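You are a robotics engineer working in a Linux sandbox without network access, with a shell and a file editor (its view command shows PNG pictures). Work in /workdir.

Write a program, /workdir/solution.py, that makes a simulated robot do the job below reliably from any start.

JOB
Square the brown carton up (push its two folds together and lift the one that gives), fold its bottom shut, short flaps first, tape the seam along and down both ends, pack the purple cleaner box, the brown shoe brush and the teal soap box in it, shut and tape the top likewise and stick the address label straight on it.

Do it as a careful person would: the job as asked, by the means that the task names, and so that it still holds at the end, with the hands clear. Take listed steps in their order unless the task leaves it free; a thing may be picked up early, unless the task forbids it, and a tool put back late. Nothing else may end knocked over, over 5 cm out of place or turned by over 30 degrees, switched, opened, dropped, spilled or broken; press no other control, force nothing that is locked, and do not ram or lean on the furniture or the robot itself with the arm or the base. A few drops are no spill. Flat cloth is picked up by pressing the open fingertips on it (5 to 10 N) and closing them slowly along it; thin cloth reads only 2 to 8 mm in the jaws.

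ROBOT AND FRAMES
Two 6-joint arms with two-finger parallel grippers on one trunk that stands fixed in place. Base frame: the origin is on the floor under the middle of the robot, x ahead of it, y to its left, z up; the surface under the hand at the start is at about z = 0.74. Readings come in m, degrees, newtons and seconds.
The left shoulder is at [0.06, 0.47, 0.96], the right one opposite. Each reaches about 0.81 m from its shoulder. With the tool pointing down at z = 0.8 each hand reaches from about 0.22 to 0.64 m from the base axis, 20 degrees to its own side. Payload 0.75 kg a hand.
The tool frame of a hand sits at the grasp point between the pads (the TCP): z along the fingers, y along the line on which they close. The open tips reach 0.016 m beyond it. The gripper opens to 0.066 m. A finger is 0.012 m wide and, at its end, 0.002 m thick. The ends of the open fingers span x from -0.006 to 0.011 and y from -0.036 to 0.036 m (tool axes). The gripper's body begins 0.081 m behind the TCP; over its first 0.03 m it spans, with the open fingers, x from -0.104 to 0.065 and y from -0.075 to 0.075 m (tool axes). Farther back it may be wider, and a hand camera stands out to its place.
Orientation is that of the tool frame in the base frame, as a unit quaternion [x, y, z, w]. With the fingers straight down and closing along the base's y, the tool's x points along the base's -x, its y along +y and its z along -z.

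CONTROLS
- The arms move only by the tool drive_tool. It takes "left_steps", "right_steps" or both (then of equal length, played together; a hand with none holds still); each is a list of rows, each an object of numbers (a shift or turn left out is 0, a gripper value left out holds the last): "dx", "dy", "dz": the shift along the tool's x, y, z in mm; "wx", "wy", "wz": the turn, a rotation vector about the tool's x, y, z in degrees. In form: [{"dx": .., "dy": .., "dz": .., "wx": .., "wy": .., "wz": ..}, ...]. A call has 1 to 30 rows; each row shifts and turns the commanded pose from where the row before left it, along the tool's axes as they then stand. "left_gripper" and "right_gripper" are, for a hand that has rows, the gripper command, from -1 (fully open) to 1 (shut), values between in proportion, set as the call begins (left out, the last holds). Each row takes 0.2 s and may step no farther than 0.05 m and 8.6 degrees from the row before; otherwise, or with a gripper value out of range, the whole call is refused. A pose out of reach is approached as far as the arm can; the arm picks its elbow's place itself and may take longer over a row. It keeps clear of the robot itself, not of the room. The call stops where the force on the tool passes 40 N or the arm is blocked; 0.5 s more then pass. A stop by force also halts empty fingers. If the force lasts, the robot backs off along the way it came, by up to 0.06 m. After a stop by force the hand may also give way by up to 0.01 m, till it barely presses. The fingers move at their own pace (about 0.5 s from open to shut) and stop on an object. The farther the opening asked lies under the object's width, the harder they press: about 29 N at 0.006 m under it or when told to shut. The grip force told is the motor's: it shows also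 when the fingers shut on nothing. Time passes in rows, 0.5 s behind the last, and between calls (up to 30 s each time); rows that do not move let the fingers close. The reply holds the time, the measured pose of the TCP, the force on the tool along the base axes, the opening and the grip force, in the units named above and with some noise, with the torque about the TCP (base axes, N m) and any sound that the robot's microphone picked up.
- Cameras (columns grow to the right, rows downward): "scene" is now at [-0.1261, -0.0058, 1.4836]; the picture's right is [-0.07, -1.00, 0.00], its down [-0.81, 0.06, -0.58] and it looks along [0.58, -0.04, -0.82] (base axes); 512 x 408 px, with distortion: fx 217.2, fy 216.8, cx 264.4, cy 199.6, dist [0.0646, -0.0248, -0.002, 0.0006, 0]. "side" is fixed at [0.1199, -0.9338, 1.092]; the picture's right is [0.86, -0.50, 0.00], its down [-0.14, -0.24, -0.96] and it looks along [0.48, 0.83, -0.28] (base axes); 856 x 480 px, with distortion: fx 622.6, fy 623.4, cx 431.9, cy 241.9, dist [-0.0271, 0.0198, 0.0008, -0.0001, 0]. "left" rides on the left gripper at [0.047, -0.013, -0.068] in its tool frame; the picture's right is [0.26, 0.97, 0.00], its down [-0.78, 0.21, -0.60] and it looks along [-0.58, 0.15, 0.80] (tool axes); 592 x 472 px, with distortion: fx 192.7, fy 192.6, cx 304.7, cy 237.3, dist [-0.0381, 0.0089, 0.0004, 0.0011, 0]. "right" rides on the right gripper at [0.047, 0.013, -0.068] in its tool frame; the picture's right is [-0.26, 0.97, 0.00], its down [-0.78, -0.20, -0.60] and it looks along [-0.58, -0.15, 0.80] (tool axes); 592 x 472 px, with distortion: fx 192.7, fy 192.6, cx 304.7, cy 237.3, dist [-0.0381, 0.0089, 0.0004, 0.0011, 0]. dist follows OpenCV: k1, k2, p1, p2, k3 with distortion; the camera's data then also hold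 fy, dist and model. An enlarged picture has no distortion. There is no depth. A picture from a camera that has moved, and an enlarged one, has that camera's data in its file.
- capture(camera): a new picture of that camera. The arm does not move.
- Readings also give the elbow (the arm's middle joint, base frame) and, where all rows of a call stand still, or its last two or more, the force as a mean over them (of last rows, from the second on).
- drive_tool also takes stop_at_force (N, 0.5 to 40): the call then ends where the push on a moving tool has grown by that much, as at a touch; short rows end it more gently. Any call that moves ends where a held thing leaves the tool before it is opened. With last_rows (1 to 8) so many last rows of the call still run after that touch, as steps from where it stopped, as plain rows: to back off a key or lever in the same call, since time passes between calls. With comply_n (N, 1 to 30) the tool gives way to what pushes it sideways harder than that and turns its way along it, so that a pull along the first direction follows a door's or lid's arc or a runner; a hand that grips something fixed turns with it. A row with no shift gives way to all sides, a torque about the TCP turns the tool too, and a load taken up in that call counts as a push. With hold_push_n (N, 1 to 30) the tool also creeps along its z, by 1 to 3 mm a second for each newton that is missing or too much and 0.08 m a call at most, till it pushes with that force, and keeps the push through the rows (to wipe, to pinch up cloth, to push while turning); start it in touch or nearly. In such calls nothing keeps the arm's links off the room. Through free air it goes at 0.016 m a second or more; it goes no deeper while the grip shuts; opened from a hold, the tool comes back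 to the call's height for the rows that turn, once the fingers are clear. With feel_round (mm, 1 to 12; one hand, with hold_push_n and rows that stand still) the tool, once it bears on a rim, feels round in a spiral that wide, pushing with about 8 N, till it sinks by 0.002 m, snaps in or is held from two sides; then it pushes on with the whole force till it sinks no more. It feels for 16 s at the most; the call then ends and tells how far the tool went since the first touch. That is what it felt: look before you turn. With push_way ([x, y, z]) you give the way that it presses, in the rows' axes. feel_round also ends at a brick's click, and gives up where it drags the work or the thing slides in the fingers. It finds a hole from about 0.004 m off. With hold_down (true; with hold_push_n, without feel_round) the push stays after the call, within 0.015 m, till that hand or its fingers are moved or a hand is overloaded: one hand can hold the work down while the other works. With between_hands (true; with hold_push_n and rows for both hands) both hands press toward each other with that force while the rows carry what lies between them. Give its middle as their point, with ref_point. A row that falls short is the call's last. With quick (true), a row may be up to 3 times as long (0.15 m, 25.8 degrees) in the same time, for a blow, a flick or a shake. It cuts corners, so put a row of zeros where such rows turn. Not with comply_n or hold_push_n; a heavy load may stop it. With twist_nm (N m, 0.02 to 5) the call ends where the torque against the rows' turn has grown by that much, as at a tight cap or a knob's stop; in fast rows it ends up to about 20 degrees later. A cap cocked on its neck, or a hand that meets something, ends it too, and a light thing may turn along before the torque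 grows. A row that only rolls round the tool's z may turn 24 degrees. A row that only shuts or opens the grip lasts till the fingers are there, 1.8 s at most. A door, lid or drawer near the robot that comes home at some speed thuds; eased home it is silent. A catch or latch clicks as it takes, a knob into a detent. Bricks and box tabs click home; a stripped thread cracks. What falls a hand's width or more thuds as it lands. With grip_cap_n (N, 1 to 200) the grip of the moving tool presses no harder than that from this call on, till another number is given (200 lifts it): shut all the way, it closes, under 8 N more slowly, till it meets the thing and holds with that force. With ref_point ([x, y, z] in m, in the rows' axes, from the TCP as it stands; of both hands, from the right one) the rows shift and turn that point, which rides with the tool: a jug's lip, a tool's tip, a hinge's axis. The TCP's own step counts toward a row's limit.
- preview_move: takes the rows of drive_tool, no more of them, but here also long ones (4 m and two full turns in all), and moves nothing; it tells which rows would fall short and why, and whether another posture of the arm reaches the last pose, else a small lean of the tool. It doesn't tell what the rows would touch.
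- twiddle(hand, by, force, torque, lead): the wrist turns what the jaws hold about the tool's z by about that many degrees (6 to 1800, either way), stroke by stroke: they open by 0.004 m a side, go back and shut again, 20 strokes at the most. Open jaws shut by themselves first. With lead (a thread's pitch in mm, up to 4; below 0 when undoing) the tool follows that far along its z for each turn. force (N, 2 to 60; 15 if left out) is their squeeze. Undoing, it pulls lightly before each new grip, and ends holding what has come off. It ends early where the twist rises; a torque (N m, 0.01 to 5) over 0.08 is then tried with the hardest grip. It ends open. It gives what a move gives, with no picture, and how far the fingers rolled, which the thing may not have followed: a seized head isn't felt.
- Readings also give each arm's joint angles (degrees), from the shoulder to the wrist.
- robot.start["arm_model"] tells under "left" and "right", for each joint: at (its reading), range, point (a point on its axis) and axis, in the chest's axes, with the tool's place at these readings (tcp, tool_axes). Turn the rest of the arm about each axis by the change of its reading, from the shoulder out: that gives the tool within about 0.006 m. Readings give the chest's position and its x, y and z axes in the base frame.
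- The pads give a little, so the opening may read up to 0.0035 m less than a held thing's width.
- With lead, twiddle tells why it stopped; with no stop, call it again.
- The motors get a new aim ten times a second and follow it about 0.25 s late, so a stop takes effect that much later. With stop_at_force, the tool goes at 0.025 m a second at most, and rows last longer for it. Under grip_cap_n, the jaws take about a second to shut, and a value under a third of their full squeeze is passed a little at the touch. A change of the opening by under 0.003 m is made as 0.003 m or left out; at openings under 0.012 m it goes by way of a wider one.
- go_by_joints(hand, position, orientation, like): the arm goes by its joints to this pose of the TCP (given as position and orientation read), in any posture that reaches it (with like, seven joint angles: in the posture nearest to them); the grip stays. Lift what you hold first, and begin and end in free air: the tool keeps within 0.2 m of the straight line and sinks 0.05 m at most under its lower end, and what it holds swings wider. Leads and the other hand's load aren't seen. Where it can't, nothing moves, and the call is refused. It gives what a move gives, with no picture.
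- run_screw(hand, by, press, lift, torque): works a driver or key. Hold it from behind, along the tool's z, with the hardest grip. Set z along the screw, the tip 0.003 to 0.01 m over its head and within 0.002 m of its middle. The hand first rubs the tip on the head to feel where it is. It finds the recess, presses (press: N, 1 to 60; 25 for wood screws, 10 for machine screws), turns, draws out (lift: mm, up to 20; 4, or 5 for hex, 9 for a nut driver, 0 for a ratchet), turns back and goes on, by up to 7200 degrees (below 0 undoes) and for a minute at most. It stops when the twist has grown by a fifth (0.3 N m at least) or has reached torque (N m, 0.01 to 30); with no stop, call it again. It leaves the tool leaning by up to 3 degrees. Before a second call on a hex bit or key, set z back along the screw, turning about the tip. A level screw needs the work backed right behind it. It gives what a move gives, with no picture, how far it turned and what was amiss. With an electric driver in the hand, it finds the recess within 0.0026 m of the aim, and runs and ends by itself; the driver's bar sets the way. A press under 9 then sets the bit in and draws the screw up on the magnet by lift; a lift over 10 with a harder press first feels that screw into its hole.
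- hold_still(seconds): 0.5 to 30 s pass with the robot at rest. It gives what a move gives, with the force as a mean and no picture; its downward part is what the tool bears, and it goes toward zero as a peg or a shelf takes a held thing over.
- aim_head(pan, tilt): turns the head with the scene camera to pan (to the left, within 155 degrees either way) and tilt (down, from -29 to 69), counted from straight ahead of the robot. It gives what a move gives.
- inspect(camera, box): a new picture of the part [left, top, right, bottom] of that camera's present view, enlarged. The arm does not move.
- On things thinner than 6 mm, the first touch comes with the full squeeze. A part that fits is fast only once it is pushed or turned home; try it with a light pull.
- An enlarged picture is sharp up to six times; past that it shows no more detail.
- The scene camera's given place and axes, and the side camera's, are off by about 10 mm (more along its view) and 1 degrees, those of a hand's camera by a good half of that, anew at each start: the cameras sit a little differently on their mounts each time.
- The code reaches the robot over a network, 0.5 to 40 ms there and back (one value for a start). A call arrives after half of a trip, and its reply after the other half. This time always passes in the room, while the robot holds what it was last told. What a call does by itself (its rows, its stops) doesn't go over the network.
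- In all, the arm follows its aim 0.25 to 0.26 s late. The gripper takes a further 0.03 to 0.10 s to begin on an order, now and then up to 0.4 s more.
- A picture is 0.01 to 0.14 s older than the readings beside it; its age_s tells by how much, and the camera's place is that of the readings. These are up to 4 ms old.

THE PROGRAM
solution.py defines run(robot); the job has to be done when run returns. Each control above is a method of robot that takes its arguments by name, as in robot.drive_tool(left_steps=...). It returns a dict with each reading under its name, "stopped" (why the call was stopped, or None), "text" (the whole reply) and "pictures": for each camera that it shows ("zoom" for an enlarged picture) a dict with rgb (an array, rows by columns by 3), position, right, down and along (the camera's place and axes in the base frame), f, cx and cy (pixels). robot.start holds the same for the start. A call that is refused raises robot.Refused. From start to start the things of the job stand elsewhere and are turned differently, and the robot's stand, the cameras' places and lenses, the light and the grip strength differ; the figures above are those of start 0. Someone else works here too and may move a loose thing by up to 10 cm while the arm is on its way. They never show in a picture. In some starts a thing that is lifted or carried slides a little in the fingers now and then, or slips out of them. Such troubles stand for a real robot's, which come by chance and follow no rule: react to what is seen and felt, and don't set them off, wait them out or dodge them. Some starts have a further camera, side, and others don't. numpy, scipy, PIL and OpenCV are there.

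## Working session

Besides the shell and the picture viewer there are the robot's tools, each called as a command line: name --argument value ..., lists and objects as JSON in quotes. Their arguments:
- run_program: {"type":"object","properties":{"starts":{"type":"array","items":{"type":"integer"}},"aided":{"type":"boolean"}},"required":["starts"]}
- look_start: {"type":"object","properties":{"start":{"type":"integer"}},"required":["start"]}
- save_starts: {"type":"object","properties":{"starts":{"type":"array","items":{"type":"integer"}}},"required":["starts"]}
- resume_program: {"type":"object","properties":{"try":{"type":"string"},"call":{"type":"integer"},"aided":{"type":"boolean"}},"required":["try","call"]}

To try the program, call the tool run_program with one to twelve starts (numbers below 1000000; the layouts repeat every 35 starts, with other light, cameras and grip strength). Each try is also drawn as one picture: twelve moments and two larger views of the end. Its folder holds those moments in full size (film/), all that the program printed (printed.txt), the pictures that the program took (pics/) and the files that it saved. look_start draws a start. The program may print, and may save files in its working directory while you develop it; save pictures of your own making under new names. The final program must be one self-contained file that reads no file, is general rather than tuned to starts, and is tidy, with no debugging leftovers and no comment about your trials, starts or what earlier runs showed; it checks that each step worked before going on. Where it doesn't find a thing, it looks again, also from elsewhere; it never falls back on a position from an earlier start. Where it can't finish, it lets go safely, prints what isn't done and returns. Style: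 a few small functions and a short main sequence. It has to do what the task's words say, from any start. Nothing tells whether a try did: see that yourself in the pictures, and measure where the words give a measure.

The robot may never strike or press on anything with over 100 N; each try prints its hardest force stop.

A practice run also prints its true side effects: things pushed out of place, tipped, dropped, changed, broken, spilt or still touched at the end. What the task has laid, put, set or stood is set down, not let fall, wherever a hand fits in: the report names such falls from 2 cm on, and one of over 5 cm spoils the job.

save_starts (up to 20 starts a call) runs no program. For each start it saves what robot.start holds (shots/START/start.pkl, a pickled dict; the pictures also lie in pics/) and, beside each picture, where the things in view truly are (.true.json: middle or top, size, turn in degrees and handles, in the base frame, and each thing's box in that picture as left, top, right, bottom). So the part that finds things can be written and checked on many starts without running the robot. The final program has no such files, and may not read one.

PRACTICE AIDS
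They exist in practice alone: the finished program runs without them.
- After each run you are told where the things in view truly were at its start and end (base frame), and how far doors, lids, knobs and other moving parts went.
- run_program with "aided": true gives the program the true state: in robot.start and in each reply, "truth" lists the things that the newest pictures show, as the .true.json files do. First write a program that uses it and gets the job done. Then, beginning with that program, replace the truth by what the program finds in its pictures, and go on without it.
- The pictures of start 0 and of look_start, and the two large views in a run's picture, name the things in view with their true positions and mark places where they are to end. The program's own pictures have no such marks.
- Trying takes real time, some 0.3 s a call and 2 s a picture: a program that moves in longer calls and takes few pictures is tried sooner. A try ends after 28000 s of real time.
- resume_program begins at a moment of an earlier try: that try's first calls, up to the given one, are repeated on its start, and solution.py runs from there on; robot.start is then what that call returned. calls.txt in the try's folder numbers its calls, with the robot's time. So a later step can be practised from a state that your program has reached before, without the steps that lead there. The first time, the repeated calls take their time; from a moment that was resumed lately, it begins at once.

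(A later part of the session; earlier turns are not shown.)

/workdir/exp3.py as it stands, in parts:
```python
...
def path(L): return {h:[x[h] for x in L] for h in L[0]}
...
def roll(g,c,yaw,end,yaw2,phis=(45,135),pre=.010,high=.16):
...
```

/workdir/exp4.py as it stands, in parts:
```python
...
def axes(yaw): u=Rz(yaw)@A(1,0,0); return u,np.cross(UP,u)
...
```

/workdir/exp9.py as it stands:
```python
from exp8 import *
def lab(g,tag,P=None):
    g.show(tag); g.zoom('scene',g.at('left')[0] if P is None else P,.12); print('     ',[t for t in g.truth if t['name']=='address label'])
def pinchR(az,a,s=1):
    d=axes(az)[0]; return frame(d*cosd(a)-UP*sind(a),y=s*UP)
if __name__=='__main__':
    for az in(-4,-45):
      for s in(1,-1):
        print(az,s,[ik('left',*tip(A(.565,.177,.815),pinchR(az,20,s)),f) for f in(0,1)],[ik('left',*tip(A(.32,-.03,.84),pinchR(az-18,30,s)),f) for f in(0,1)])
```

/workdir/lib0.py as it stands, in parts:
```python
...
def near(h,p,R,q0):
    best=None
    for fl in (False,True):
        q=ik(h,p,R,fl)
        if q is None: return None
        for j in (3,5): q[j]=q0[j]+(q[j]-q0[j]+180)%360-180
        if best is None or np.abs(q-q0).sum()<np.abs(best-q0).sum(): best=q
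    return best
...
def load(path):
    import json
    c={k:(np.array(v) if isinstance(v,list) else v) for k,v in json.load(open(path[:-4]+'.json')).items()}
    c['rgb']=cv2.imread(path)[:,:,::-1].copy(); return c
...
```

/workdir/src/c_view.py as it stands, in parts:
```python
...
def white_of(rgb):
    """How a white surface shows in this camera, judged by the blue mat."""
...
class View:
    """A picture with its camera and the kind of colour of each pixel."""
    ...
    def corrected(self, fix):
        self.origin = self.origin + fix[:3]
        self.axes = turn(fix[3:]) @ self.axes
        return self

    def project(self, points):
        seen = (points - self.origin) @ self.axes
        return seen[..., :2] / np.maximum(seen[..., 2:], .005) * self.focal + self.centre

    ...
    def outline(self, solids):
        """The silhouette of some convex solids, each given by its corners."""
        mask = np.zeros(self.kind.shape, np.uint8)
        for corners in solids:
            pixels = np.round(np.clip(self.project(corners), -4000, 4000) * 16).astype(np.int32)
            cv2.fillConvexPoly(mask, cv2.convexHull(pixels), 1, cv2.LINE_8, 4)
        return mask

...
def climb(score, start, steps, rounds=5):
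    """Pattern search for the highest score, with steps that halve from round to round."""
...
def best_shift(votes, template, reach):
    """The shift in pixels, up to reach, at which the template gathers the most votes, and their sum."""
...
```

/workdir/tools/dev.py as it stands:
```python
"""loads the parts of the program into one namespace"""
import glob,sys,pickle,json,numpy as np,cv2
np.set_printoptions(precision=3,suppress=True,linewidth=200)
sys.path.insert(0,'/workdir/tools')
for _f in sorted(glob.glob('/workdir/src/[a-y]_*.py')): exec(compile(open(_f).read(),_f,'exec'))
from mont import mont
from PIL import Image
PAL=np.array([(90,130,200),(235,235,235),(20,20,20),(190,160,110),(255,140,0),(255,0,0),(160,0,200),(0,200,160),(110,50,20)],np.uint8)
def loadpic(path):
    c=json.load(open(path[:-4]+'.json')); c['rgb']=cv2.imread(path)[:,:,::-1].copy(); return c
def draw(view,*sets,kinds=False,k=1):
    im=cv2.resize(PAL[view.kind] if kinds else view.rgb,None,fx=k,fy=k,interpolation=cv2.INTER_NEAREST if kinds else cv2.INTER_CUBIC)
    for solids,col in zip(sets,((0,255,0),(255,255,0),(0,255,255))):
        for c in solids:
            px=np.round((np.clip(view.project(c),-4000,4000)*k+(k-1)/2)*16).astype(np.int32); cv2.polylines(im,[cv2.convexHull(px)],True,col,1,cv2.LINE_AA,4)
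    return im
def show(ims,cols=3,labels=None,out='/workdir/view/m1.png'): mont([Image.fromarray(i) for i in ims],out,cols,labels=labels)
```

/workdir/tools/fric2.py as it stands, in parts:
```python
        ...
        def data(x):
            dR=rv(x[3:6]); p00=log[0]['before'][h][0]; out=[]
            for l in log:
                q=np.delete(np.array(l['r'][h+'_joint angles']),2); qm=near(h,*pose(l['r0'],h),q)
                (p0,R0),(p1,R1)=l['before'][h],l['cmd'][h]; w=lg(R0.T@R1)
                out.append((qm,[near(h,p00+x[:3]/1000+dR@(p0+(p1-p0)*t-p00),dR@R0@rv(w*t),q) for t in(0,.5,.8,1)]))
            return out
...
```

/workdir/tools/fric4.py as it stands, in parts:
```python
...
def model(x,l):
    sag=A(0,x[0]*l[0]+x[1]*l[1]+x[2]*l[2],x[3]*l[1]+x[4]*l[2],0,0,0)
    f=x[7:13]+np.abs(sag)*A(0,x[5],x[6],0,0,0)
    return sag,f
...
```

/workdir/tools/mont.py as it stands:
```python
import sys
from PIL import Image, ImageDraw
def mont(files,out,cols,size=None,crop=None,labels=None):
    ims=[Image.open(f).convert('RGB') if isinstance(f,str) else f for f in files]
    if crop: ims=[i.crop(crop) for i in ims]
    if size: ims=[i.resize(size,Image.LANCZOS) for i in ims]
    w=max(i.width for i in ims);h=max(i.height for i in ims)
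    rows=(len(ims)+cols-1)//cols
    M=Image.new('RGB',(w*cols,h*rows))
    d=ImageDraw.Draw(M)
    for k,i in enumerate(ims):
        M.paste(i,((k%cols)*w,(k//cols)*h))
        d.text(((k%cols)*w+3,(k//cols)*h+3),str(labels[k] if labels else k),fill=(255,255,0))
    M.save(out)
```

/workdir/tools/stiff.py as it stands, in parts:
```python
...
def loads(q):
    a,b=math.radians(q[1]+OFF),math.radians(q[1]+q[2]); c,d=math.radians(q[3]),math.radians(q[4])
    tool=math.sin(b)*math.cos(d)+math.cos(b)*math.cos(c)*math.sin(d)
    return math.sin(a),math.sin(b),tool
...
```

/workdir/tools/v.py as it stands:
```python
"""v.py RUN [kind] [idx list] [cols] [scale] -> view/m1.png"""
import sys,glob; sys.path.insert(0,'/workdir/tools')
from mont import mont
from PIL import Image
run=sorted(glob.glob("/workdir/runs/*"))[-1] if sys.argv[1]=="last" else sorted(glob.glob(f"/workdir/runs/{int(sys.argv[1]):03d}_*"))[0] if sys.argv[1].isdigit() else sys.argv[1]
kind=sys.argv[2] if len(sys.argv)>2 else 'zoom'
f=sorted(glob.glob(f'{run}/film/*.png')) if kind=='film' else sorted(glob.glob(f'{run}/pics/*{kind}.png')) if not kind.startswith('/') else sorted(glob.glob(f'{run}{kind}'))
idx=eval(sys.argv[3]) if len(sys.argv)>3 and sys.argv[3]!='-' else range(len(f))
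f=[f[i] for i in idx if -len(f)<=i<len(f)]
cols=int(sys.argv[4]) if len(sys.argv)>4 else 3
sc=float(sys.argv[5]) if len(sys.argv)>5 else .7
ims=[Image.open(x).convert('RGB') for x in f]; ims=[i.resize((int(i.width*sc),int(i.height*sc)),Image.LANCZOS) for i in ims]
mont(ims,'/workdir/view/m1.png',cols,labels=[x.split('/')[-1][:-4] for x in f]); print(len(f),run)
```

```bash
cd /workdir/tools; cat > t1.py <<'E'
from dev import *
FIX=pickle.load(open('fix.pkl','rb'))
def rd(r,h): return vec(*r[h+'_position']),Rotation.from_quat(r[h+'_orientation']).as_matrix()
def finger(s,w): 
    P=[(x,s*(w/2+y),z) for z,xs,ys in((.016,(-.006,.006),(0,.002)),(-.039,(-.026,.026),(0,.025))) for x in xs for y in ys]; return np.array(P)
ims=[]
for s in (20,34):
    D=pickle.load(open(f'/workdir/runs/069_start{s}/data.pkl','rb')); white=white_of(loadpic(f'/workdir/runs/069_start{s}/pics/007_zoom.png')['rgb'])
    for d in [d for d in D if d[0]=='tip'][:12]:
        v=View(d[3],white).corrected(FIX[s]); p,R=rd(d[2],d[1]); w=d[2][d[1]+'_gripper_width']; F=[finger(k,w)@R.T+p for k in(1,-1)]
        v.rgb=np.uint8(255*(v.rgb/255)**.6)
        u=np.int32(v.project(p)); im=draw(v,F,k=1); cv2.line(im,tuple(u),tuple(np.int32(v.project(p+R[:,0]*.02))),(255,0,0)); ims.append(np.pad(im,((150,150),(150,150),(0,0)))[u[1]+40:u[1]+250,u[0]+30:u[0]+270])
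show(ims,6)
E
python t1.py
```

```text
(no output)
```

View /workdir/view/m1.png

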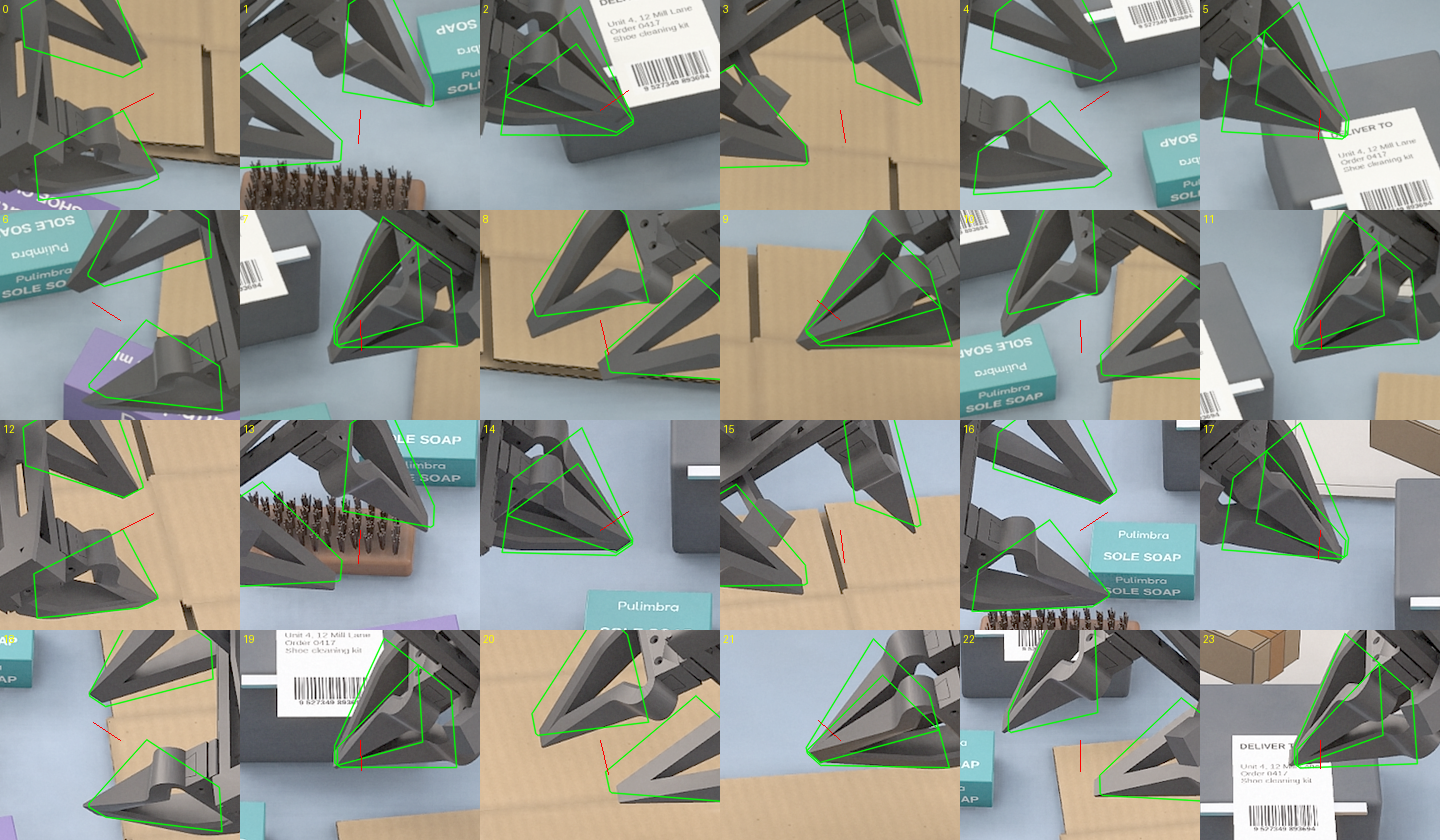

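```bash
cd /workdir/tools; cat err.py; for s in 14 20 29 34; do echo == $s; tail -n 5 ../runs/069_start$s/printed.txt | cut -c1-250; done; python - <<'E'
import pickle,collections
for s in (14,20,29,34):
    D=pickle.load(open(f'/workdir/runs/069_start{s}/data.pkl','rb')); print(s,collections.Counter((d[0],d[1] if isinstance(d[1],str) else '') for d in D))
import numpy as np
st=pickle.load(open('/workdir/shots/20/start.pkl','rb')); print(st['arm_model']['left']); st=pickle.load(open('/workdir/shots/34/start.pkl','rb')); print(st['arm_model']['left'])
E
```

```text
import sys; sys.path.insert(0,'/workdir')
from lib1 import *
from scipy.optimize import least_squares
D=pickle.load(open('/workdir/runs/069_start34/data.pkl','rb'))
X=[]
for d in D:
    if d[0] in('held','table'):
        t=[t for t in d[3] if t['name']=='purple cleaner box']
        if not t: continue
        t=t[0]; p,R=pose(d[2],d[1]); q=np.delete(np.array(d[2][d[1]+'_joint angles']),2); c=A(*t['centre']); X.append((q,p,R,c,t))
        print(d[0],p,np.round(R[:,2],2),np.round(q),'in tool',np.round(R.T@(c-p)*1000),'fk err',np.round((fk(d[1],q)[0]-p)*1000,1))
h='left'
def f0(x): return np.concatenate([c-p-R@x[:3]-x[3:] for q,p,R,c,t in X])*1000
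r=least_squares(f0,np.zeros(6)); print(r.x*1000,r.fun.reshape(-1,3).std(0)); print(np.round(r.fun.reshape(-1,3).T).astype(int))
def f1(x):
    o=[]
    for q,p,R,c,t in X:
        q=near(h,p,R,q); p2,R2=fk(h,q+x[3:9])[:2]; o.append(c-p2-R2@x[:3])
    return np.r_[np.concatenate(o)*1000,x[3:9]*.3]
r=least_squares(f1,np.zeros(9)); print(r.x[:3]*1000,r.x[3:],r.fun[:-6].reshape(-1,3).std(0))
def f2(x):
    o=[]
    for q,p,R,c,t in X:
        q=near(h,p,R,q); up,fo=sind(q[1]+OFF),sind(q[1]+q[2]); t5=fo*cosd(q[4])+cosd(q[1]+q[2])*cosd(q[3])*sind(q[4]); g5=fo*cosd(q[3])*cosd(q[4])+cosd(q[1]+q[2])*sind(q[4]); g4=-fo*sind(q[3])*sind(q[4])
        p2,R2=fk(h,q+x[3:9]+A(0,x[9]*(1.17*up+.68*fo+.16*t5),x[10]*(.32*fo+.13*t5),x[11]*g4,x[12]*g5,0))[:2]; o.append(c-p2-R2@x[:3]-x[13:16])
    return np.r_[np.concatenate(o)*1000,x[3:13]*.3,x[13:16]*100]
r=least_squares(f2,np.zeros(16)); print(r.x[:3]*1000,r.x[3:13],r.x[13:]*1000,r.fun[:-13].reshape(-1,3).std(0))
print()
q,p,R,c,t=X[0]; B0=R.T@Rz(t['yaw']); print(t)
for q,p,R,c,t in X[1:]:
    B=R@B0; print('pred tilt %.1f yaw %.1f | true'%(math.degrees(math.acos(B[2,2])),math.degrees(math.atan2(B[1,0],B[0,0]))),t['tilt'],t['yaw'],'ext %.3f %.3f'%(np.abs(B[2])@A(.135,.042,.042),t['foot_top_z'][1]-t['foot_top_z'][0]))
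== 14
HALT IK left way 0 row 4/6 None [ 0.308 -0.053  0.988]
== 20
HALT swing left None
== 29
HALT swing left None
== 34
HALT swing right None
14 Counter({('tip', 'right'): 8, ('tip', 'left'): 6, ('truth', ''): 4, ('table', 'left'): 1})
20 Counter({('tip', 'right'): 8, ('tip', 'left'): 6, ('truth', ''): 4})
29 Counter({('tip', 'right'): 8, ('tip', 'left'): 6, ('truth', ''): 4})
34 Counter({('held', 'left'): 30, ('tip', 'right'): 8, ('tip', 'left'): 6, ('truth', ''): 4, ('table', 'left'): 2})
{'at': [54.73, 30.53, 0.0, 55.97, 0.0, 94.41, 54.65], 'range': [[-175.0, 175.0], [-104.0, 70.0], [0.0, 0.0], [2.0, 178.0], [-175.0, 175.0], [-105.0, 126.0], [-175.0, 175.0]], 'point': [[0.06, 0.47, -0.0481], [0.06, 0.47, 0.0], [0.06, 0.47, 0.0], [0.1776, 0.3037, 0.2282], [0.2929, 0.1407, 0.2404], [0.3505, 0.0592, 0.2465], [0.3496, 0.0606, 0.1417]], 'axis': [[0.0, 0.0, -1.0], [0.8164, 0.5774, 0.0], [0.0, 0.0, 0.0], [0.8164, 0.5774, 0.0], [-0.5764, 0.8149, -0.061], [0.8164, 0.5774, 0.0], [0.0091, -0.013, 0.9999]], 'slides': [False, False, False, False, False, False, False], 'tcp': [0.3488, 0.0618, 0.0467], 'tool_axes': [[-1.0, 0.0006, 0.0083], [0.0007, 0.9999, 0.013], [-0.0083, 0.013, -0.9999]]}
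{'at': [61.32, 23.87, 0.0, 54.06, 0.17, 102.95, 61.17], 'range': [[-175.0, 175.0], [-104.0, 70.0], [0.0, 0.0], [2.0, 178.0], [-175.0, 175.0], [-105.0, 126.0], [-175.0, 175.0]], 'point': [[0.06, 0.47, -0.0481], [0.06, 0.47, 0.0], [0.06, 0.47, 0.0], [0.1444, 0.3157, 0.2502], [0.2383, 0.1441, 0.292], [0.2852, 0.0583, 0.3129], [0.2842, 0.0596, 0.2082]], 'axis': [[0.0, 0.0, -1.0], [0.8773, 0.48, 0.0], [0.0, 0.0, 0.0], [0.8773, 0.48, 0.0], [-0.4694, 0.8579, -0.209], [0.8776, 0.4794, -0.0029], [0.01, -0.0122, 0.9999]], 'slides': [False, False, False, False, False, False, False], 'tcp': [0.2833, 0.0608, 0.1132], 'tool_axes': [[-1.0, 0.0023, 0.0092], [0.0024, 0.9999, 0.0122], [-0.0092, 0.0122, -0.9999]]}
```

```bash
cd /workdir/tools; cat > t1.py <<'E'
from dev import *
FIX=pickle.load(open('fix.pkl','rb'))
def rd(r,h): return vec(*r[h+'_position']),Rotation.from_quat(r[h+'_orientation']).as_matrix()
def finger(s,w,k): 
    a,t,b0,b1,c0,c1=k/1000
    return np.array([(x,s*(w/2+y),z) for z,xs,ys in((.016,(-a,a),(0,t)),(-.014,(b0,b1),(c0,c1))) for x in xs for y in ys])
O=[]
for s in (14,20,29,34):
    D=pickle.load(open(f'/workdir/runs/069_start{s}/data.pkl','rb')); white=white_of(loadpic(f'/workdir/runs/069_start{s}/pics/007_zoom.png')['rgb'])
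    for d in [d for d in D if d[0]=='tip']:
        v=View(d[3],white).corrected(FIX[s]); p,R=rd(d[2],d[1]); w=d[2][d[1]+'_gripper_width']
        q=np.delete(np.array(d[2][d[1]+'_joint angles']),2)
        vo=np.clip((.38-v.light)/.12,-1,1).astype(np.float32)
        for ks in ([(1,-1)] if w<.01 else [(1,),(-1,)]): O.append(dict(s=s,h=d[1],v=v,p=p,R=R,w=w,ks=ks,vo=vo,q=q))
def fit(o,k):
    v=o['v']; F=[finger(s,o['w'],k)@o['R'].T+o['p'] for s in o['ks']]; P=o['p']+o['R']@vec(0,np.mean(o['ks'])*o['w']/2,.016)
    m=v.outline(F); disc=np.zeros_like(m); cv2.circle(disc,tuple(np.int32(v.project(P))),34,1,-1)
    t=disc*(m*2.0-1); sh,b=best_shift(o['vo'],t,35); o.update(P=P,sh=sh,F=F,q_=b/disc.sum()); return o['q_']
k=vec(5,2,-14,14,0,14)
good=[o for o in O if fit(o,k)>.78]; print(len(good),len(O))
k,b=climb(lambda k:np.mean([fit(o,k) for o in good]),k,[2]*6,3); print(k,b)
for o in O: fit(o,k)
pickle.dump([{a:o[a] for a in o if a!='vo'} for o in O],open('/tmp/tips.pkl','wb'))
ims=[]
for o in O[::2][:40]:
    v=o['v']; v2=pickle.loads(pickle.dumps(v)); v2.centre=v.centre+o['sh']; v2.rgb=np.uint8(255*(v.rgb/255)**.6); u=np.int32(v2.project(o['P'])*2); im=draw(v2,o['F'],k=2); ims.append(np.pad(im,((150,150),(150,150),(0,0)))[u[1]+60:u[1]+210,u[0]+70:u[0]+230])
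show(ims,8,labels=['%.2f'%o['q_'] for o in O[::2][:40]])
E
time python t1.py
```

```text
58 88
[  5.    0.  -15.5  10.    2.   14. ] 0.9379690077846314
real	0m12.868s
user	0m12.093s
sys	0m0.895s
```

View /workdir/view/m1.png

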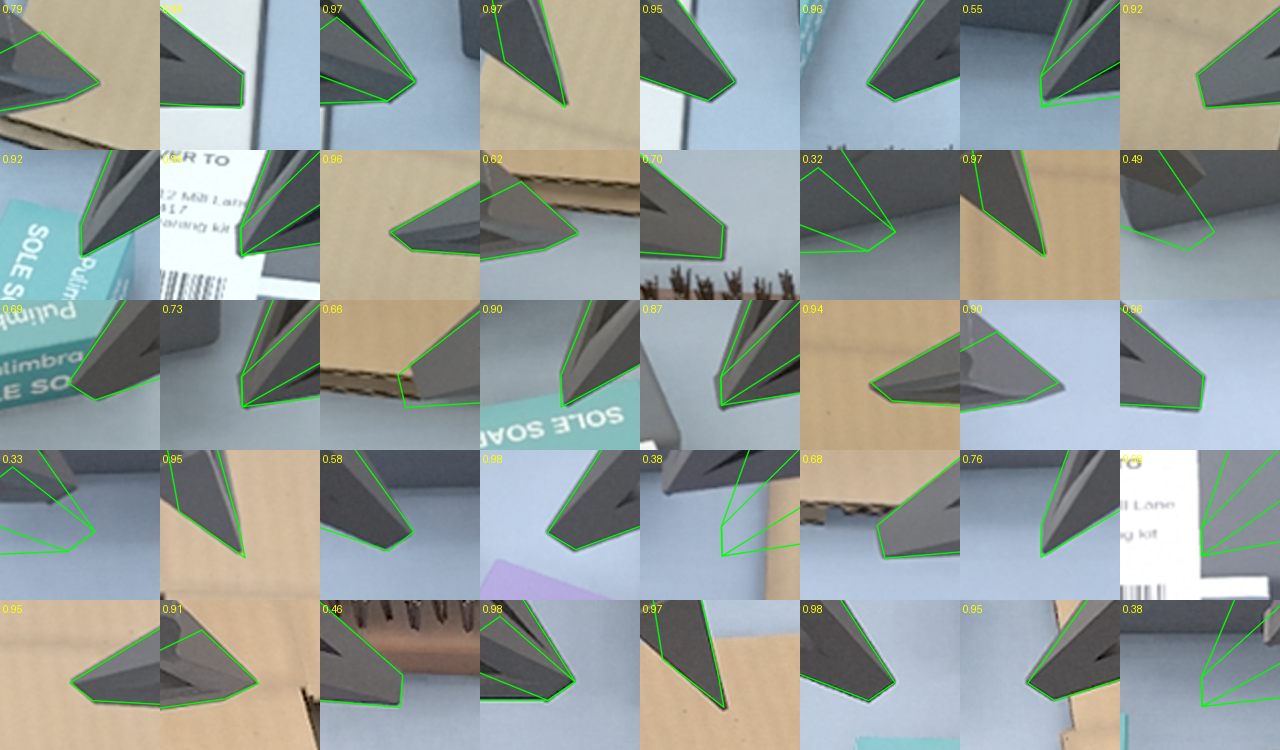

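```bash
cd /workdir/tools; cat > t4.py <<'E'
from dev import *
sys.path.insert(0,'/workdir'); import lib0
O=pickle.load(open('/tmp/tips.pkl','rb')); O=[o for o in O if o['q_']>.82]
for o in O:
    o['q']=lib0.near(o['h'],o['p'],o['R'],o['q']); o['l']=o['R'].T@(o['P']-o['p']); o['uv']=o['v'].project(o['P'])+o['sh']; o['mm']=1000*((o['P']-o['v'].origin)@o['v'].axes[:,2])/o['v'].focal[0]
G=[(s,h) for s in(14,20,29,34) for h in(LEFT,RIGHT)]
def run(name,n,model,prior):
    def res(x):
        r=[]
        for o in O:
            i=G.index((o['s'],o['h'])); r.append((o['v'].project(model(o,x[3+i*n:3+i*n+n],o['l']+x[:3]/1000))-o['uv'])*o['mm'])
        return np.r_[np.concatenate(r),x[3:]/np.tile(prior,8)*.7,x[:3]*.05]
    r=least_squares(res,np.zeros(3+8*n)); e=r.fun[:2*len(O)].reshape(-1,2); print(name,'tip',r.x[:3],'rms',np.sqrt((e**2).mean()))
    for i,g in enumerate(G): m=[j for j,o in enumerate(O) if (o['s'],o['h'])==g]; print('  ',g,len(m),np.round(r.x[3+i*n:3+i*n+n],1),np.round(e[m].ravel()).astype(int))
run('none',1,lambda o,x,l:o['p']+o['R']@l,[1])
run('shift',3,lambda o,x,l:o['p']+o['R']@l+x/1000,[5]*3)
def jm(o,x,l): p,R=lib0.fk(o['h'],o['q']+x)[:2]; return p+R@l
run('joint',6,jm,[1,1,1,2,2,2])
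def tm(o,x,l): return o['p']+o['R']@(l+x[3:]/1000)+x[:3]/1000
run('shift+tool',6,tm,[5]*6)
E
python t4.py
```

```text
none tip [ 3.769 -1.065  0.612] rms 4.075088815982335
   (14, 'left') 8 [0.] [6 4 7 4 5 4 4 1 5 1 4 1 6 3 5 3]
   (14, 'right') 10 [0.] [ 0 -2  2 -5  0 -3  0 -3  4 -5  2 -2  2 -3  2 -3  3 -5  2 -3]
   (20, 'left') 4 [0.] [0 3 1 2 0 3 4 1]
   (20, 'right') 8 [0.] [ 4 -7  3 -5  5 -8  2 -1  2 -4  5 -3 -3 -6  2 -4]
   (29, 'left') 6 [0.] [  2 -11  -6  -7   0  -5  -3 -14  -1  -5  -4 -13]
   (29, 'right') 7 [0.] [-7  0 -4  2 -4  1 -6 -4 -6 -2 -5 -1 -5  1]
   (34, 'left') 7 [0.] [ 2 -3  5 -3  3 -2  4 -4  3 -1  4 -3  3 -1]
   (34, 'right') 8 [0.] [-3  1  0 -1 -2 -3 -3 -1  1  3 -4  1 -2 -2 -2  1]
shift tip [ 3.715 -0.438 -2.276] rms 1.7186218098937527
   (14, 'left') 8 [1.9 2.8 0.6] [ 1  2  1  1  0  1 -1 -2  0 -2 -1 -1  1  1 -1  0]
   (14, 'right') 10 [-3.4  3.6 -3.6] [-2  2  1 -2 -2  1 -1  0  2 -2  0  1  0  0  1  0  1 -2  1  0]
   (20, 'left') 4 [-5.7  0.6  9.3] [ 0  2  0  0  0  0  1 -1]
   (20, 'right') 8 [-6.9  5.1 -2.1] [ 2 -2  1  0  1 -3 -1  4 -2  1  3  2 -5 -1  0  1]
   (29, 'left') 6 [-8.2 -4.  -5.6] [ 5 -2 -4  2  1  4 -1 -5  1  4 -2 -4]
   (29, 'right') 7 [-0.1 -3.5 -3.3] [-1  0  1  2  1  2 -1 -4 -1 -1  0 -1  0  2]
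   (34, 'left') 7 [-3.2  1.4 -1.4] [-1  0  2 -1 -1  1  1 -2  0  1  0  0 -1  1]
   (34, 'right') 8 [-7.   2.1  5.1] [-2  2  1  0  0 -2 -1 -1  1  2 -1  1  1 -1  1  0]
joint tip [ 3.675 -1.076 -0.555] rms 0.9222738089449182
   (14, 'left') 8 [-0.9 -0.3  1.4  3.3 -0.4 -3.9] [ 0  1  0  0  0  0  0 -1  0 -1 -1 -1  1  1  1  0]
   (14, 'right') 10 [ 0.7  0.3  0.2 -0.3 -1.  -1.3] [-1  2  2  0  0  0 -2  1  2 -1  0  0 -1  0  1 -1  2 -2 -1  0]
   (20, 'left') 4 [ 0.1 -1.2  1.   0.7 -0.  -1. ] [0 0 0 0 0 0 1 1]
   (20, 'right') 8 [ 1.3  0.1 -1.3 -3.   1.5 -3.4] [ 1  0  0  0  1  0 -1  0 -1  1  2  0  0 -1  0  0]
   (29, 'left') 6 [ 1.1  0.6 -0.3 -2.5 -0.4 -5.5] [ 1  0  0  1  1  0 -1  0  1 -1 -1 -1]
   (29, 'right') 7 [-0.6 -0.9  1.   1.2  1.4  2.6] [ 0  0  0 -1  0  0  1 -1 -1  1 -1  0  0  1]
   (34, 'left') 7 [-0.1 -0.2  0.4  0.4  0.9  2.3] [-1 -2  0  0  1  0  0 -1 -1  0  0  1  1  1]
   (34, 'right') 8 [ 0.7 -0.6  0.2 -2.2 -1.7  2.1] [-1  0  1 -2  1  0 -2  0  1  0 -1  1  0 -1  0  1]
shift+tool tip [ 3.674 -0.29  -2.172] rms 1.6829585540448395
   (14, 'left') 8 [ 1.9  2.3 -1.6  0.7 -1.4 -1.9] [ 1  1  1  2  0  1 -1 -2  0 -1 -1 -2  0  0 -1  1]
   (14, 'right') 10 [-3.7  0.7 -3.   0.1  1.7  2.7] [-1  1  0 -1 -2  1 -1  0  1 -1  0  1  0  0  1  0  1 -2  0  0]
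   (20, 'left') 4 [-6.  -1.9  6.6  0.2 -0.5 -3.9] [-1  1  0  0  0  0  1 -1]
   (20, 'right') 8 [-7.1  3.9  0.8  0.4 -1.   2.4] [ 2 -2  1  0  1 -3 -1  4 -1  1  3  1 -5 -1  0  1]
   (29, 'left') 6 [-8.7 -1.2 -3.3  0.1 -1.   3.2] [ 4 -2 -4  2  1  5 -1 -4  1  4 -2 -4]
   (29, 'right') 7 [-0.4 -2.8 -4.1 -0.3  0.3 -1.2] [-1  0  1  2  1  2 -1 -4 -1 -1  1 -1  0  2]
   (34, 'left') 7 [-3.1  1.  -1.8 -0.3 -0.2 -0.5] [-1  0  2  0 -1  1  1 -2  0  1  0  0  0  1]
   (34, 'right') 8 [-8.6  2.4  4.1 -0.4  2.  -1.1] [-2  2  1  0  0 -2 -1 -1  0  2 -1  1  2 -1  0  0]
```

```bash
cd /workdir
for r in 015 025 026 059 060 062 063 064 066 067 068; do echo "### $r"; grep -v '^import\|^sys.path\|^from\|^@guard' runs/${r}_start5/solution.py | cut -c1-260; done
```

```text
### 015
def run(robot):
    g=Rig(robot); T=truth(g)
    park(g,T['purple cleaner box'],(.305,.355),0)
    park(g,T['brown shoe brush'],(.45,.35),0)
    park(g,T['teal soap box'],(.56,.35),0)
    g.go(left=(A(.33,.25,.92),DOWN),right=(A(.40,-.2,.92),DOWN))
    T=truth(g); g.state()
    for n in('purple cleaner box','brown shoe brush','teal soap box'): print(T[n]['centre'],T[n]['yaw'])
    c,yaw=carton(T); u=Rz(yaw)@A(1,0,0)
    R=Rx(15)@DOWN
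    p=c+u*.12; p[2]=.752
    g.go(right=[tip(p+UP*.05,R),tip(p-UP*.025,R)],mm=20,rg=-1); g.show('press')
    g.go(right=tip(p-UP*.025+A(-.12,0,0),R),mm=15); g.show('drag')
    g.go(right=tip(p+UP*.1+A(-.12,0,0),R)); T=truth(g); g.state()
    g.zoom('scene',A(.4,0,.75),.4)
### 025
def run(robot):
    g=Rig(robot); g.watch=[]
    u=Rz(-97)@A(1,0,0); v=np.cross(UP,u); o=A(.383,.002,Z)
    def W(s,t,a,h,w):
        R=frame(-s*u*sind(t)-UP*cosd(t),x=-v); return tip(o+u*a+UP*h+s*R[:,1]*w,R)
    def C(th,r=.146): return W(1,35,.11+r*cosd(th),.004+r*sind(th),.033)
    def ang(tag):
        T=truth(g); g.show(f"{tag} {[t['now'] for n,t in T.items() if n[-9:] in('left wall','ight wall')]}")
    g.go(left=(A(.4,.3,.9),None))
    g.r=robot.hold_still(seconds=20); ang('held')
    g.go(right=[C(115,.16),C(100,.165),C(85,.17),C(70,.175),C(55,.18)],mm=25); ang('off')
    # press on top face by cradle
    def K(th): return W(1,20,.11+(.15-.024/sind(th))*cosd(th),.004+.15*sind(th)-.026,.033)
    g.go(left=W(-1,62,-.118,.03,0),right=W(1,20,.215,.11,.033))
    g.go(right=[K(t) for t in(65,75,85,95,102)],mm=15); ang('102')
    g.go(left=(A(.4,.32,.92),None))
    g.go(right=[K(t) for t in(110,120,130,140,150)],mm=15); ang('150'); g.zoom('scene',o,.3)
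    g.go(right=[C(135,.17),C(115,.18),C(100,.18),C(85,.18),C(70,.185)],mm=25); ang('off'); g.zoom('scene',o,.3)
### 026
def run(robot):
    g=Rig(robot); g.watch=[]
    u=Rz(-97)@A(1,0,0); v=np.cross(UP,u); o=A(.383,.002,Z)
    def W(s,t,a,h,w):
        R=frame(-s*u*sind(t)-UP*cosd(t),x=-v); return tip(o+u*a+UP*h+s*R[:,1]*w,R)
    def C(th,r=.146): return W(1,35,.11+r*cosd(th),.004+r*sind(th),.033)
    g.go(left=(A(.4,.33,.92),None))
    g.go(right=[C(132),C(140)],mm=15); where(g,'bent')
    g.r=robot.hold_still(seconds=12); where(g,'held')
    g.go(right=[C(128,.16),C(115,.17),C(100,.175),C(85,.18),C(70,.185)],mm=25); c,M,th=where(g,'off')
    roll(g,c,M[:,0],.121,(.38,0)); where(g,'rolled')
### 059
def run(robot):
    g=Rig(robot); end=A(.365,0,Z+.048); half=.08; pre=.014
    g.go(**spit(end+UP*.04,-18,180,half-pre),mm=15); g.go(**spit(end+UP*.008,-18,180,half-pre),mm=5); g.show('down'); where(g,'down')
    g.go(**path([spit(end+UP*.008,-18,180,half+.02),spit(end+UP*.14,-18,180,half+.05)]),mm=20); where(g,'free')
    splay(g)
    pack(g,'purple cleaner box',(-.02,-.042),1,0,15)
    pack(g,'brown shoe brush',(-.045,.016),1,-.012,0)
    pack(g,'teal soap box',(.055,.016),-1,.018,0)
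    g.go(left=(A(.35,.25,1.0),None)); upright(g,'end')
### 060
def run(robot):
    g=Rig(robot); c,yaw=upright(g,'start'); u,w=axes(yaw); name='teal soap box'
    R2=frame(-UP,x=u); q=A(*c[:2],.762+.010)+u*(.055-.018)+w*.016; e=q-u*.015; W=lambda p:within('left',p,R2)
    g.swing(left=W(e+UP*.17)); g.go(left=W(e+UP*.05),settle=1,mm=25); upright(g,'in'); g.go(left=W(q+UP*.03),mm=10); g.go(left=W(q),mm=5,settle=1); g.show('down'); upright(g,'down'); print(g.T.get(name))
    g.go(lg_=gap(.051),wait=2); g.go(left=[W(q+UP*.05),W(q+UP*.17)],mm=25); upright(g,'out'); print(g.T.get(name))
    fold_top(g)
### 062
def run(robot):
    g=Rig(robot); c,yaw=upright(g,'start'); u,w=axes(yaw); c[2]=.836; ih=gunrep(g); print([t for t in g.truth if t['name']=='red tape gun'])
    H=lambda a,z,gam,s=0:holdat(c+u*a+UP*z+w*s,gunR(gam,-u),ih)
    def see(t):
        g.show(t); upright(g); g.zoom('scene',c+u*.03,.1)
    see('shut')
    g.go(right=H(.045,-.022,0),mm=4); see('deep'); g.go(right=H(.02,-.022,0),mm=5); see('rolled')
    g.go(right=H(.02,-.022,15),deg=4); g.go(right=H(-.0,-.022,15),mm=5); see('lean')
    g.go(right=H(-.03,-.022,15,-.015),mm=5); see('side')
### 063
def run(robot):
    g=Rig(robot); c,yaw=upright(g,'start'); K=lambda a,**k:cradle(c,yaw,ZS+.004,a,**k)
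    g.go(left=K(10,r=.07),right=(A(.35,-.25,1.0),None),lg_=-1); g.go(left=[K(30),K(50),K(70),K(90),K(90,off=-.012)],mm=12); g.show(); upright(g,'held'); t=truth(g)['red tape gun']
    getgun(g,t['centre'],t['yaw']); ih=tape(g,.835,upright); p,R=g.goal['left']; g.go(left=[(p-R[:,2]*.1,R)]); putgun(g,(.424,-.369,.769),-7,ih)
    c,yaw=upright(g,'end'); g.zoom('scene',c,.17)
### 064
def run(robot):
    g=Rig(robot); c,yaw=upright(g,'start'); K=lambda a,**k:cradle(c,yaw,ZS+.004,a,**k)
    g.go(left=K(10,r=.07),right=(A(.35,-.25,1.0),None),lg_=-1); g.go(left=[K(30),K(50),K(70),K(90),K(90,off=-.012)],mm=12); g.show(); upright(g,'held')
    getgun(g,(.431,-.360,.769),-1); ih=tape(g,.835,upright); p,R=g.goal['left']; g.go(left=[(p-R[:,2]*.1,R)]); putgun(g,(.424,-.369,.769),-7,ih)
    c,yaw=upright(g,'end'); g.zoom('scene',c,.17)
### 066
def run(robot):
    g=Rig(robot); L=A(.595,.175,.815); l,m=axes(-4); P=L-l*.034+m*.012; R=pinchR(-4-35,25)
    g.jump('left',A(.36,.12,.97),DOWN); g.jump('right',A(.40,-.3,1.0),DOWN)
    g.swing(left=tip(P-R[:,2]*.06+UP*.03,R),right=eye('right',L-l*.04,A(.50,.02,.87)),lg_=gap(.03)); g.go(left=tip(P-axes(-39)[0]*.035,R),settle=2); lab(g,'pre',P); g.zoom('right',P,.08); g.zoom('left',P,.08)
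    g.go(left=tip(P,R),mm=8,settle=1); g.zoom('right',P,.08)
    g.go(lg_=1,wait=4); lab(g,'pinched',P); g.zoom('right',P,.08)
    g.go(left=tip(P-l*.03+UP*.01,R),mm=8); lab(g,'3cm',P); g.zoom('right',P,.1)
    g.go(left=tip(P-l*.08+UP*.03,R),mm=10); lab(g,'8cm',P); g.zoom('right',P-l*.04,.12); g.zoom('left',P-l*.05,.1)
### 067
def run(robot):
    g=Rig(robot); L=A(.595,.175,.815); l,m=axes(-4); P=L-l*.031; R=pinchR(-4,22)
    g.jump('left',A(.36,.12,.97),DOWN); g.jump('right',A(.40,-.3,1.0),DOWN)
    g.swing(left=tip(P-R[:,2]*.06+UP*.03,R),lg_=gap(.03)); g.go(left=tip(P-l*.035,R),settle=2); lab(g,'pre',P)
    g.go(left=tip(P,R),mm=8,settle=1)
    g.go(lg_=1,wait=4); lab(g,'pinched',P)
    g.go(left=[tip(P-l*.03+UP*.01,R),tip(P-l*.07+UP*.06,R)],mm=10); lab(g,'off',P)
    T=A(.478,-.10,.753); R=pinchR(-4,45); Q=T-l*(.015+.016*cosd(45))+UP*.016*sind(45)
    g.swing(left=tip(Q+UP*.09+l*.03,R),right=eye('right',T,A(.46,-.27,.84))); g.go(left=tip(Q+UP*.065+l*.025,R),settle=1); lab(g,'above',T); g.zoom('right',T,.1)
    for k in (.04,.02,0):
        g.go(left=tip(Q+UP*k+l*(.06-np.sqrt(.06**2-k**2)),R),mm=6,settle=1); lab(g,k,T); g.zoom('right',T,.1)
    g.go(lg_=gap(.012),wait=3); lab(g,'open',T); g.zoom('right',T,.1)
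    g.go(left=tip(Q-R[:,2]*.04,R),mm=8); lab(g,'back',T); g.zoom('right',T,.1)
### 068
def run(robot):
    g=Rig(robot); l,m=axes(-15)
    T=A(.478,.03,.753); R=pinchR(-15,45); Q=T-l*(.015+.016*cosd(45))+UP*.016*sind(45)
    g.swing(left=tip(Q+UP*.09+l*.03,R),right=eye('right',T,A(.46,-.13,.84))); g.go(left=tip(Q+UP*.065+l*.025,R),settle=1); lab(g,'above',T); g.zoom('right',T,.1)
    for k in (.04,.02,0):
        g.go(left=tip(Q+UP*k+l*(.06-np.sqrt(.06**2-k**2)),R),mm=6,settle=1); lab(g,k,T); g.zoom('right',T,.1)
    g.go(lg_=gap(.012),wait=3); lab(g,'open',T); g.zoom('right',T,.1)
    g.go(left=tip(Q-R[:,2]*.04,R),mm=8); lab(g,'back',T); g.zoom('right',T,.1)
```

```bash
cd /workdir; cut -c1-220 runs/064_start5/printed.txt | head -50; grep -h "left the tool" runs/*/printed.txt | sort | uniq -c | sort -rn | head -3 | cut -c1-300; grep -h '^   !' runs/*/printed.txt | cut -c1-160 | sed 's/[0-9.]\+/N/g' | sort | uniq -c | sort -rn | head -20
```

```text
state from /workdir/runs/060_start5/rig.pkl
[526.4s] start c [ 0.352 -0.026  0.787] u [-0.903  0.429 -0.001] v [-0.001  0.     1.   ] th 90.8 | bb90 bt52 fb90 ft52 lb90 lt88 rt88
[531.1s]  l [0.384 0.033 0.827] e[ 1 -5 13] F[ 3  3 16] w0.0661 r [ 0.349 -0.254  0.997] e[-1 -4 -3] F[ 6  4 -3] w0.0
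[531.1s] held c [ 0.353 -0.03   0.787] u [-0.9    0.437 -0.001] v [-0.001 -0.     1.   ] th 90.9 | bb90 bt90 fb90 ft52 lb90 lt90 rt90
[548.5s] grip l [0.384 0.033 0.826] e[ 1 -5 13] F[-1  4 17] w0.0661 r [ 0.382 -0.374  0.769] e[1 3 2] F[11  2 -2] w0.022
     roller [ 0.571 -0.415  0.769] a [ 1.    -0.029 -0.   ] c [ 0. -0.  1.] | in tool [0.19  0.039 0.003] beta 0.9 skew 1.2
    lifted roller [ 0.616 -0.432  0.948] a [ 0.977 -0.103 -0.187] c [0.189 0.011 0.982] | in tool [0.187 0.05  0.035] beta 10.5 skew 4.4
[552.1s] start c [ 0.353 -0.03   0.787] u [-0.9    0.435 -0.   ] v [-0.  0.  1.] th 90.9 | bb90 bt90 fb90 ft52 lb90 lt90 rt90
     roller [ 0.616 -0.432  0.949] a [ 0.977 -0.103 -0.187] c [0.189 0.011 0.982] | in tool [0.187 0.05  0.034] beta 10.5 skew 4.4
   above 558.5 0.0217 roller u 0.038 w 0.046 z 0.115 gam -1 beta 30 skew 4.3 [0.17  0.051 0.097]
   ! ['heard: rip']
   shut 563.3 0.0217 roller u 0.046 w -0.009 z 0.012 gam -1 beta 27 skew 5.5 [0.172 0.055 0.089]
   ! ['heard: rip']
   tack 565.6 0.0217 roller u -0.005 w 0.001 z 0.011 gam -1 beta 27 skew 5.0 [0.173 0.053 0.09 ]
   ! ['heard: snap']
   cut 567.6 0.0217 roller u 0.013 w -0.004 z 0.141 gam 1 beta 30 skew 3.6 [0.179 0.044 0.099]
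[567.6s] tacked c [ 0.353 -0.03   0.787] u [-0.9    0.435 -0.   ] v [-0.  0.  1.] th 90.9 | bb90 bt90 fb90 ft90 lb90 lt90 rt90
   ! ['heard: rip']
   wall 573.5 0.0227 roller u 0.124 w 0.001 z -0.038 gam -0 beta 30 skew -1.0 [0.177 0.033 0.104]
   ! ['heard: rip']
   rim 575.3 0.0227 roller u 0.125 w 0.002 z -0.015 gam 0 beta 31 skew -1.8 [0.177 0.03  0.107]
[575.3s]  c [ 0.353 -0.03   0.787] u [-0.9    0.435 -0.   ] v [-0.  0.  1.] th 90.9 | bb90 bt90 fb90 ft90 lb90 lt90 rt90
   ! ['heard: rip, rip']
   top 581.1 0.0217 roller u 0.063 w 0.006 z 0.012 gam -1 beta 29 skew 4.5 [0.178 0.052 0.097]
   ! ['heard: rip, rip, rip']
   end 586.3 0.0217 roller u -0.107 w -0.001 z 0.012 gam -2 beta 28 skew 3.7 [0.184 0.043 0.094]
   ! ['heard: snap']
   leant 591.0 0.0245 roller u -0.145 w -0.024 z 0.003 gam 55 beta 24 skew 13.8 [0.174 0.073 0.077]
[591.0s]  c [ 0.355 -0.031  0.787] u [-0.908  0.418 -0.   ] v [-0.001 -0.     1.   ] th 90.9 | bb90 bt90 fb90 ft90 lb90 lt90 rt90
   over 593.5 0.0245 roller u -0.145 w -0.006 z -0.021 gam 65 beta 24 skew 14.4 [0.174 0.076 0.076]
   ! ['heard: rip']
   deep 595.6 0.0252 roller u -0.126 w -0.002 z -0.027 gam 63 beta 24 skew 16.5 [0.171 0.082 0.074]
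[595.6s]  c [ 0.355 -0.031  0.787] u [-0.908  0.418 -0.   ] v [-0.001 -0.     1.   ] th 90.9 | bb90 bt90 fb90 ft90 lb90 lt90 rt90
   off 597.5 0.0252 roller u -0.158 w -0.009 z -0.023 gam 65 beta 24 skew 16.7 [0.171 0.083 0.073]
   ! ['heard: snap']
   away 601.2 0.0248 roller u -0.208 w -0.008 z 0.125 gam 18 beta 23 skew 14.2 [0.177 0.073 0.074]
    above roller [ 0.564 -0.41   0.769] a [ 0.987  0.058 -0.147] c [0.146 0.024 0.989] | in tool [0.172 0.051 0.104] beta 31.5 skew 4.1
    down roller [ 0.577 -0.402  0.774] a [0.997 0.068 0.031] c [-0.031 -0.008  1.   ] | in tool [0.194 0.049 0.075] beta 22.1 skew 4.0
[613.7s]  l [0.411 0.091 0.901] e[ 2 -2  9] F[ 2 -3 -4] w0.0658 r [ 0.364 -0.382  0.764] e[5 6 3] F[-11  -6  11] w0.0217
[{'name': 'red tape gun', 'centre': [0.432, -0.361, 0.769], 'size': [0.307, 0.125, 0.058], 'yaw': 4.0, 'tilt': 0, 'foot_top_z': [0.74, 0.798], 'handles': [[0.34, -0.385, 0.769]]}]
[617.5s] end c [ 0.355 -0.021  0.787] u [-0.915  0.403 -0.001] v [-0.001 -0.     1.   ] th 90.9 | bb90 bt90 ft90 lb90 lt90 rt90
      1 HALT stopped in row 6 (right hand): the held thing left the tool; the commanded pose is now the measured one
      1    STOP stopped in row 6 (right hand): the held thing left the tool; the commanded pose is now the measured one
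     17    ! ['heard: rip']
      7    ! ['right hand out of reach, approached as far as the arm can: row N (row N: joint N at its end (N is at the shoulder); short by N m and N degrees)']
      7    ! ['heard: snap']
      6    ! ['stops so far: N, the hardest at N N']
      5    ! ['stops so far: N, the hardest at N N', 'stopped in row N (right hand): the force on the tool passed its limit at N N (the readings are from after the st
      3    ! ['heard: rip, rip']
      2    ! ['heard: rip, rip, rip']
      2    ! ["left hand out of reach, approached as far as the arm can: row N (row N: the arm would meet the robot's body; short by N m and N degrees)", "right h
      1    ! ['heard: snap, rip, rip']
```

```bash
cd /workdir/tools; python v.py 64 right "[2,3,4,6,7,10,11,13]" 4 .6; cp ../view/m1.png ../view/m2.png; python v.py 64 zoom - 4 .75
```

```text
8 /workdir/runs/064_start5
10 /workdir/runs/064_start5
```

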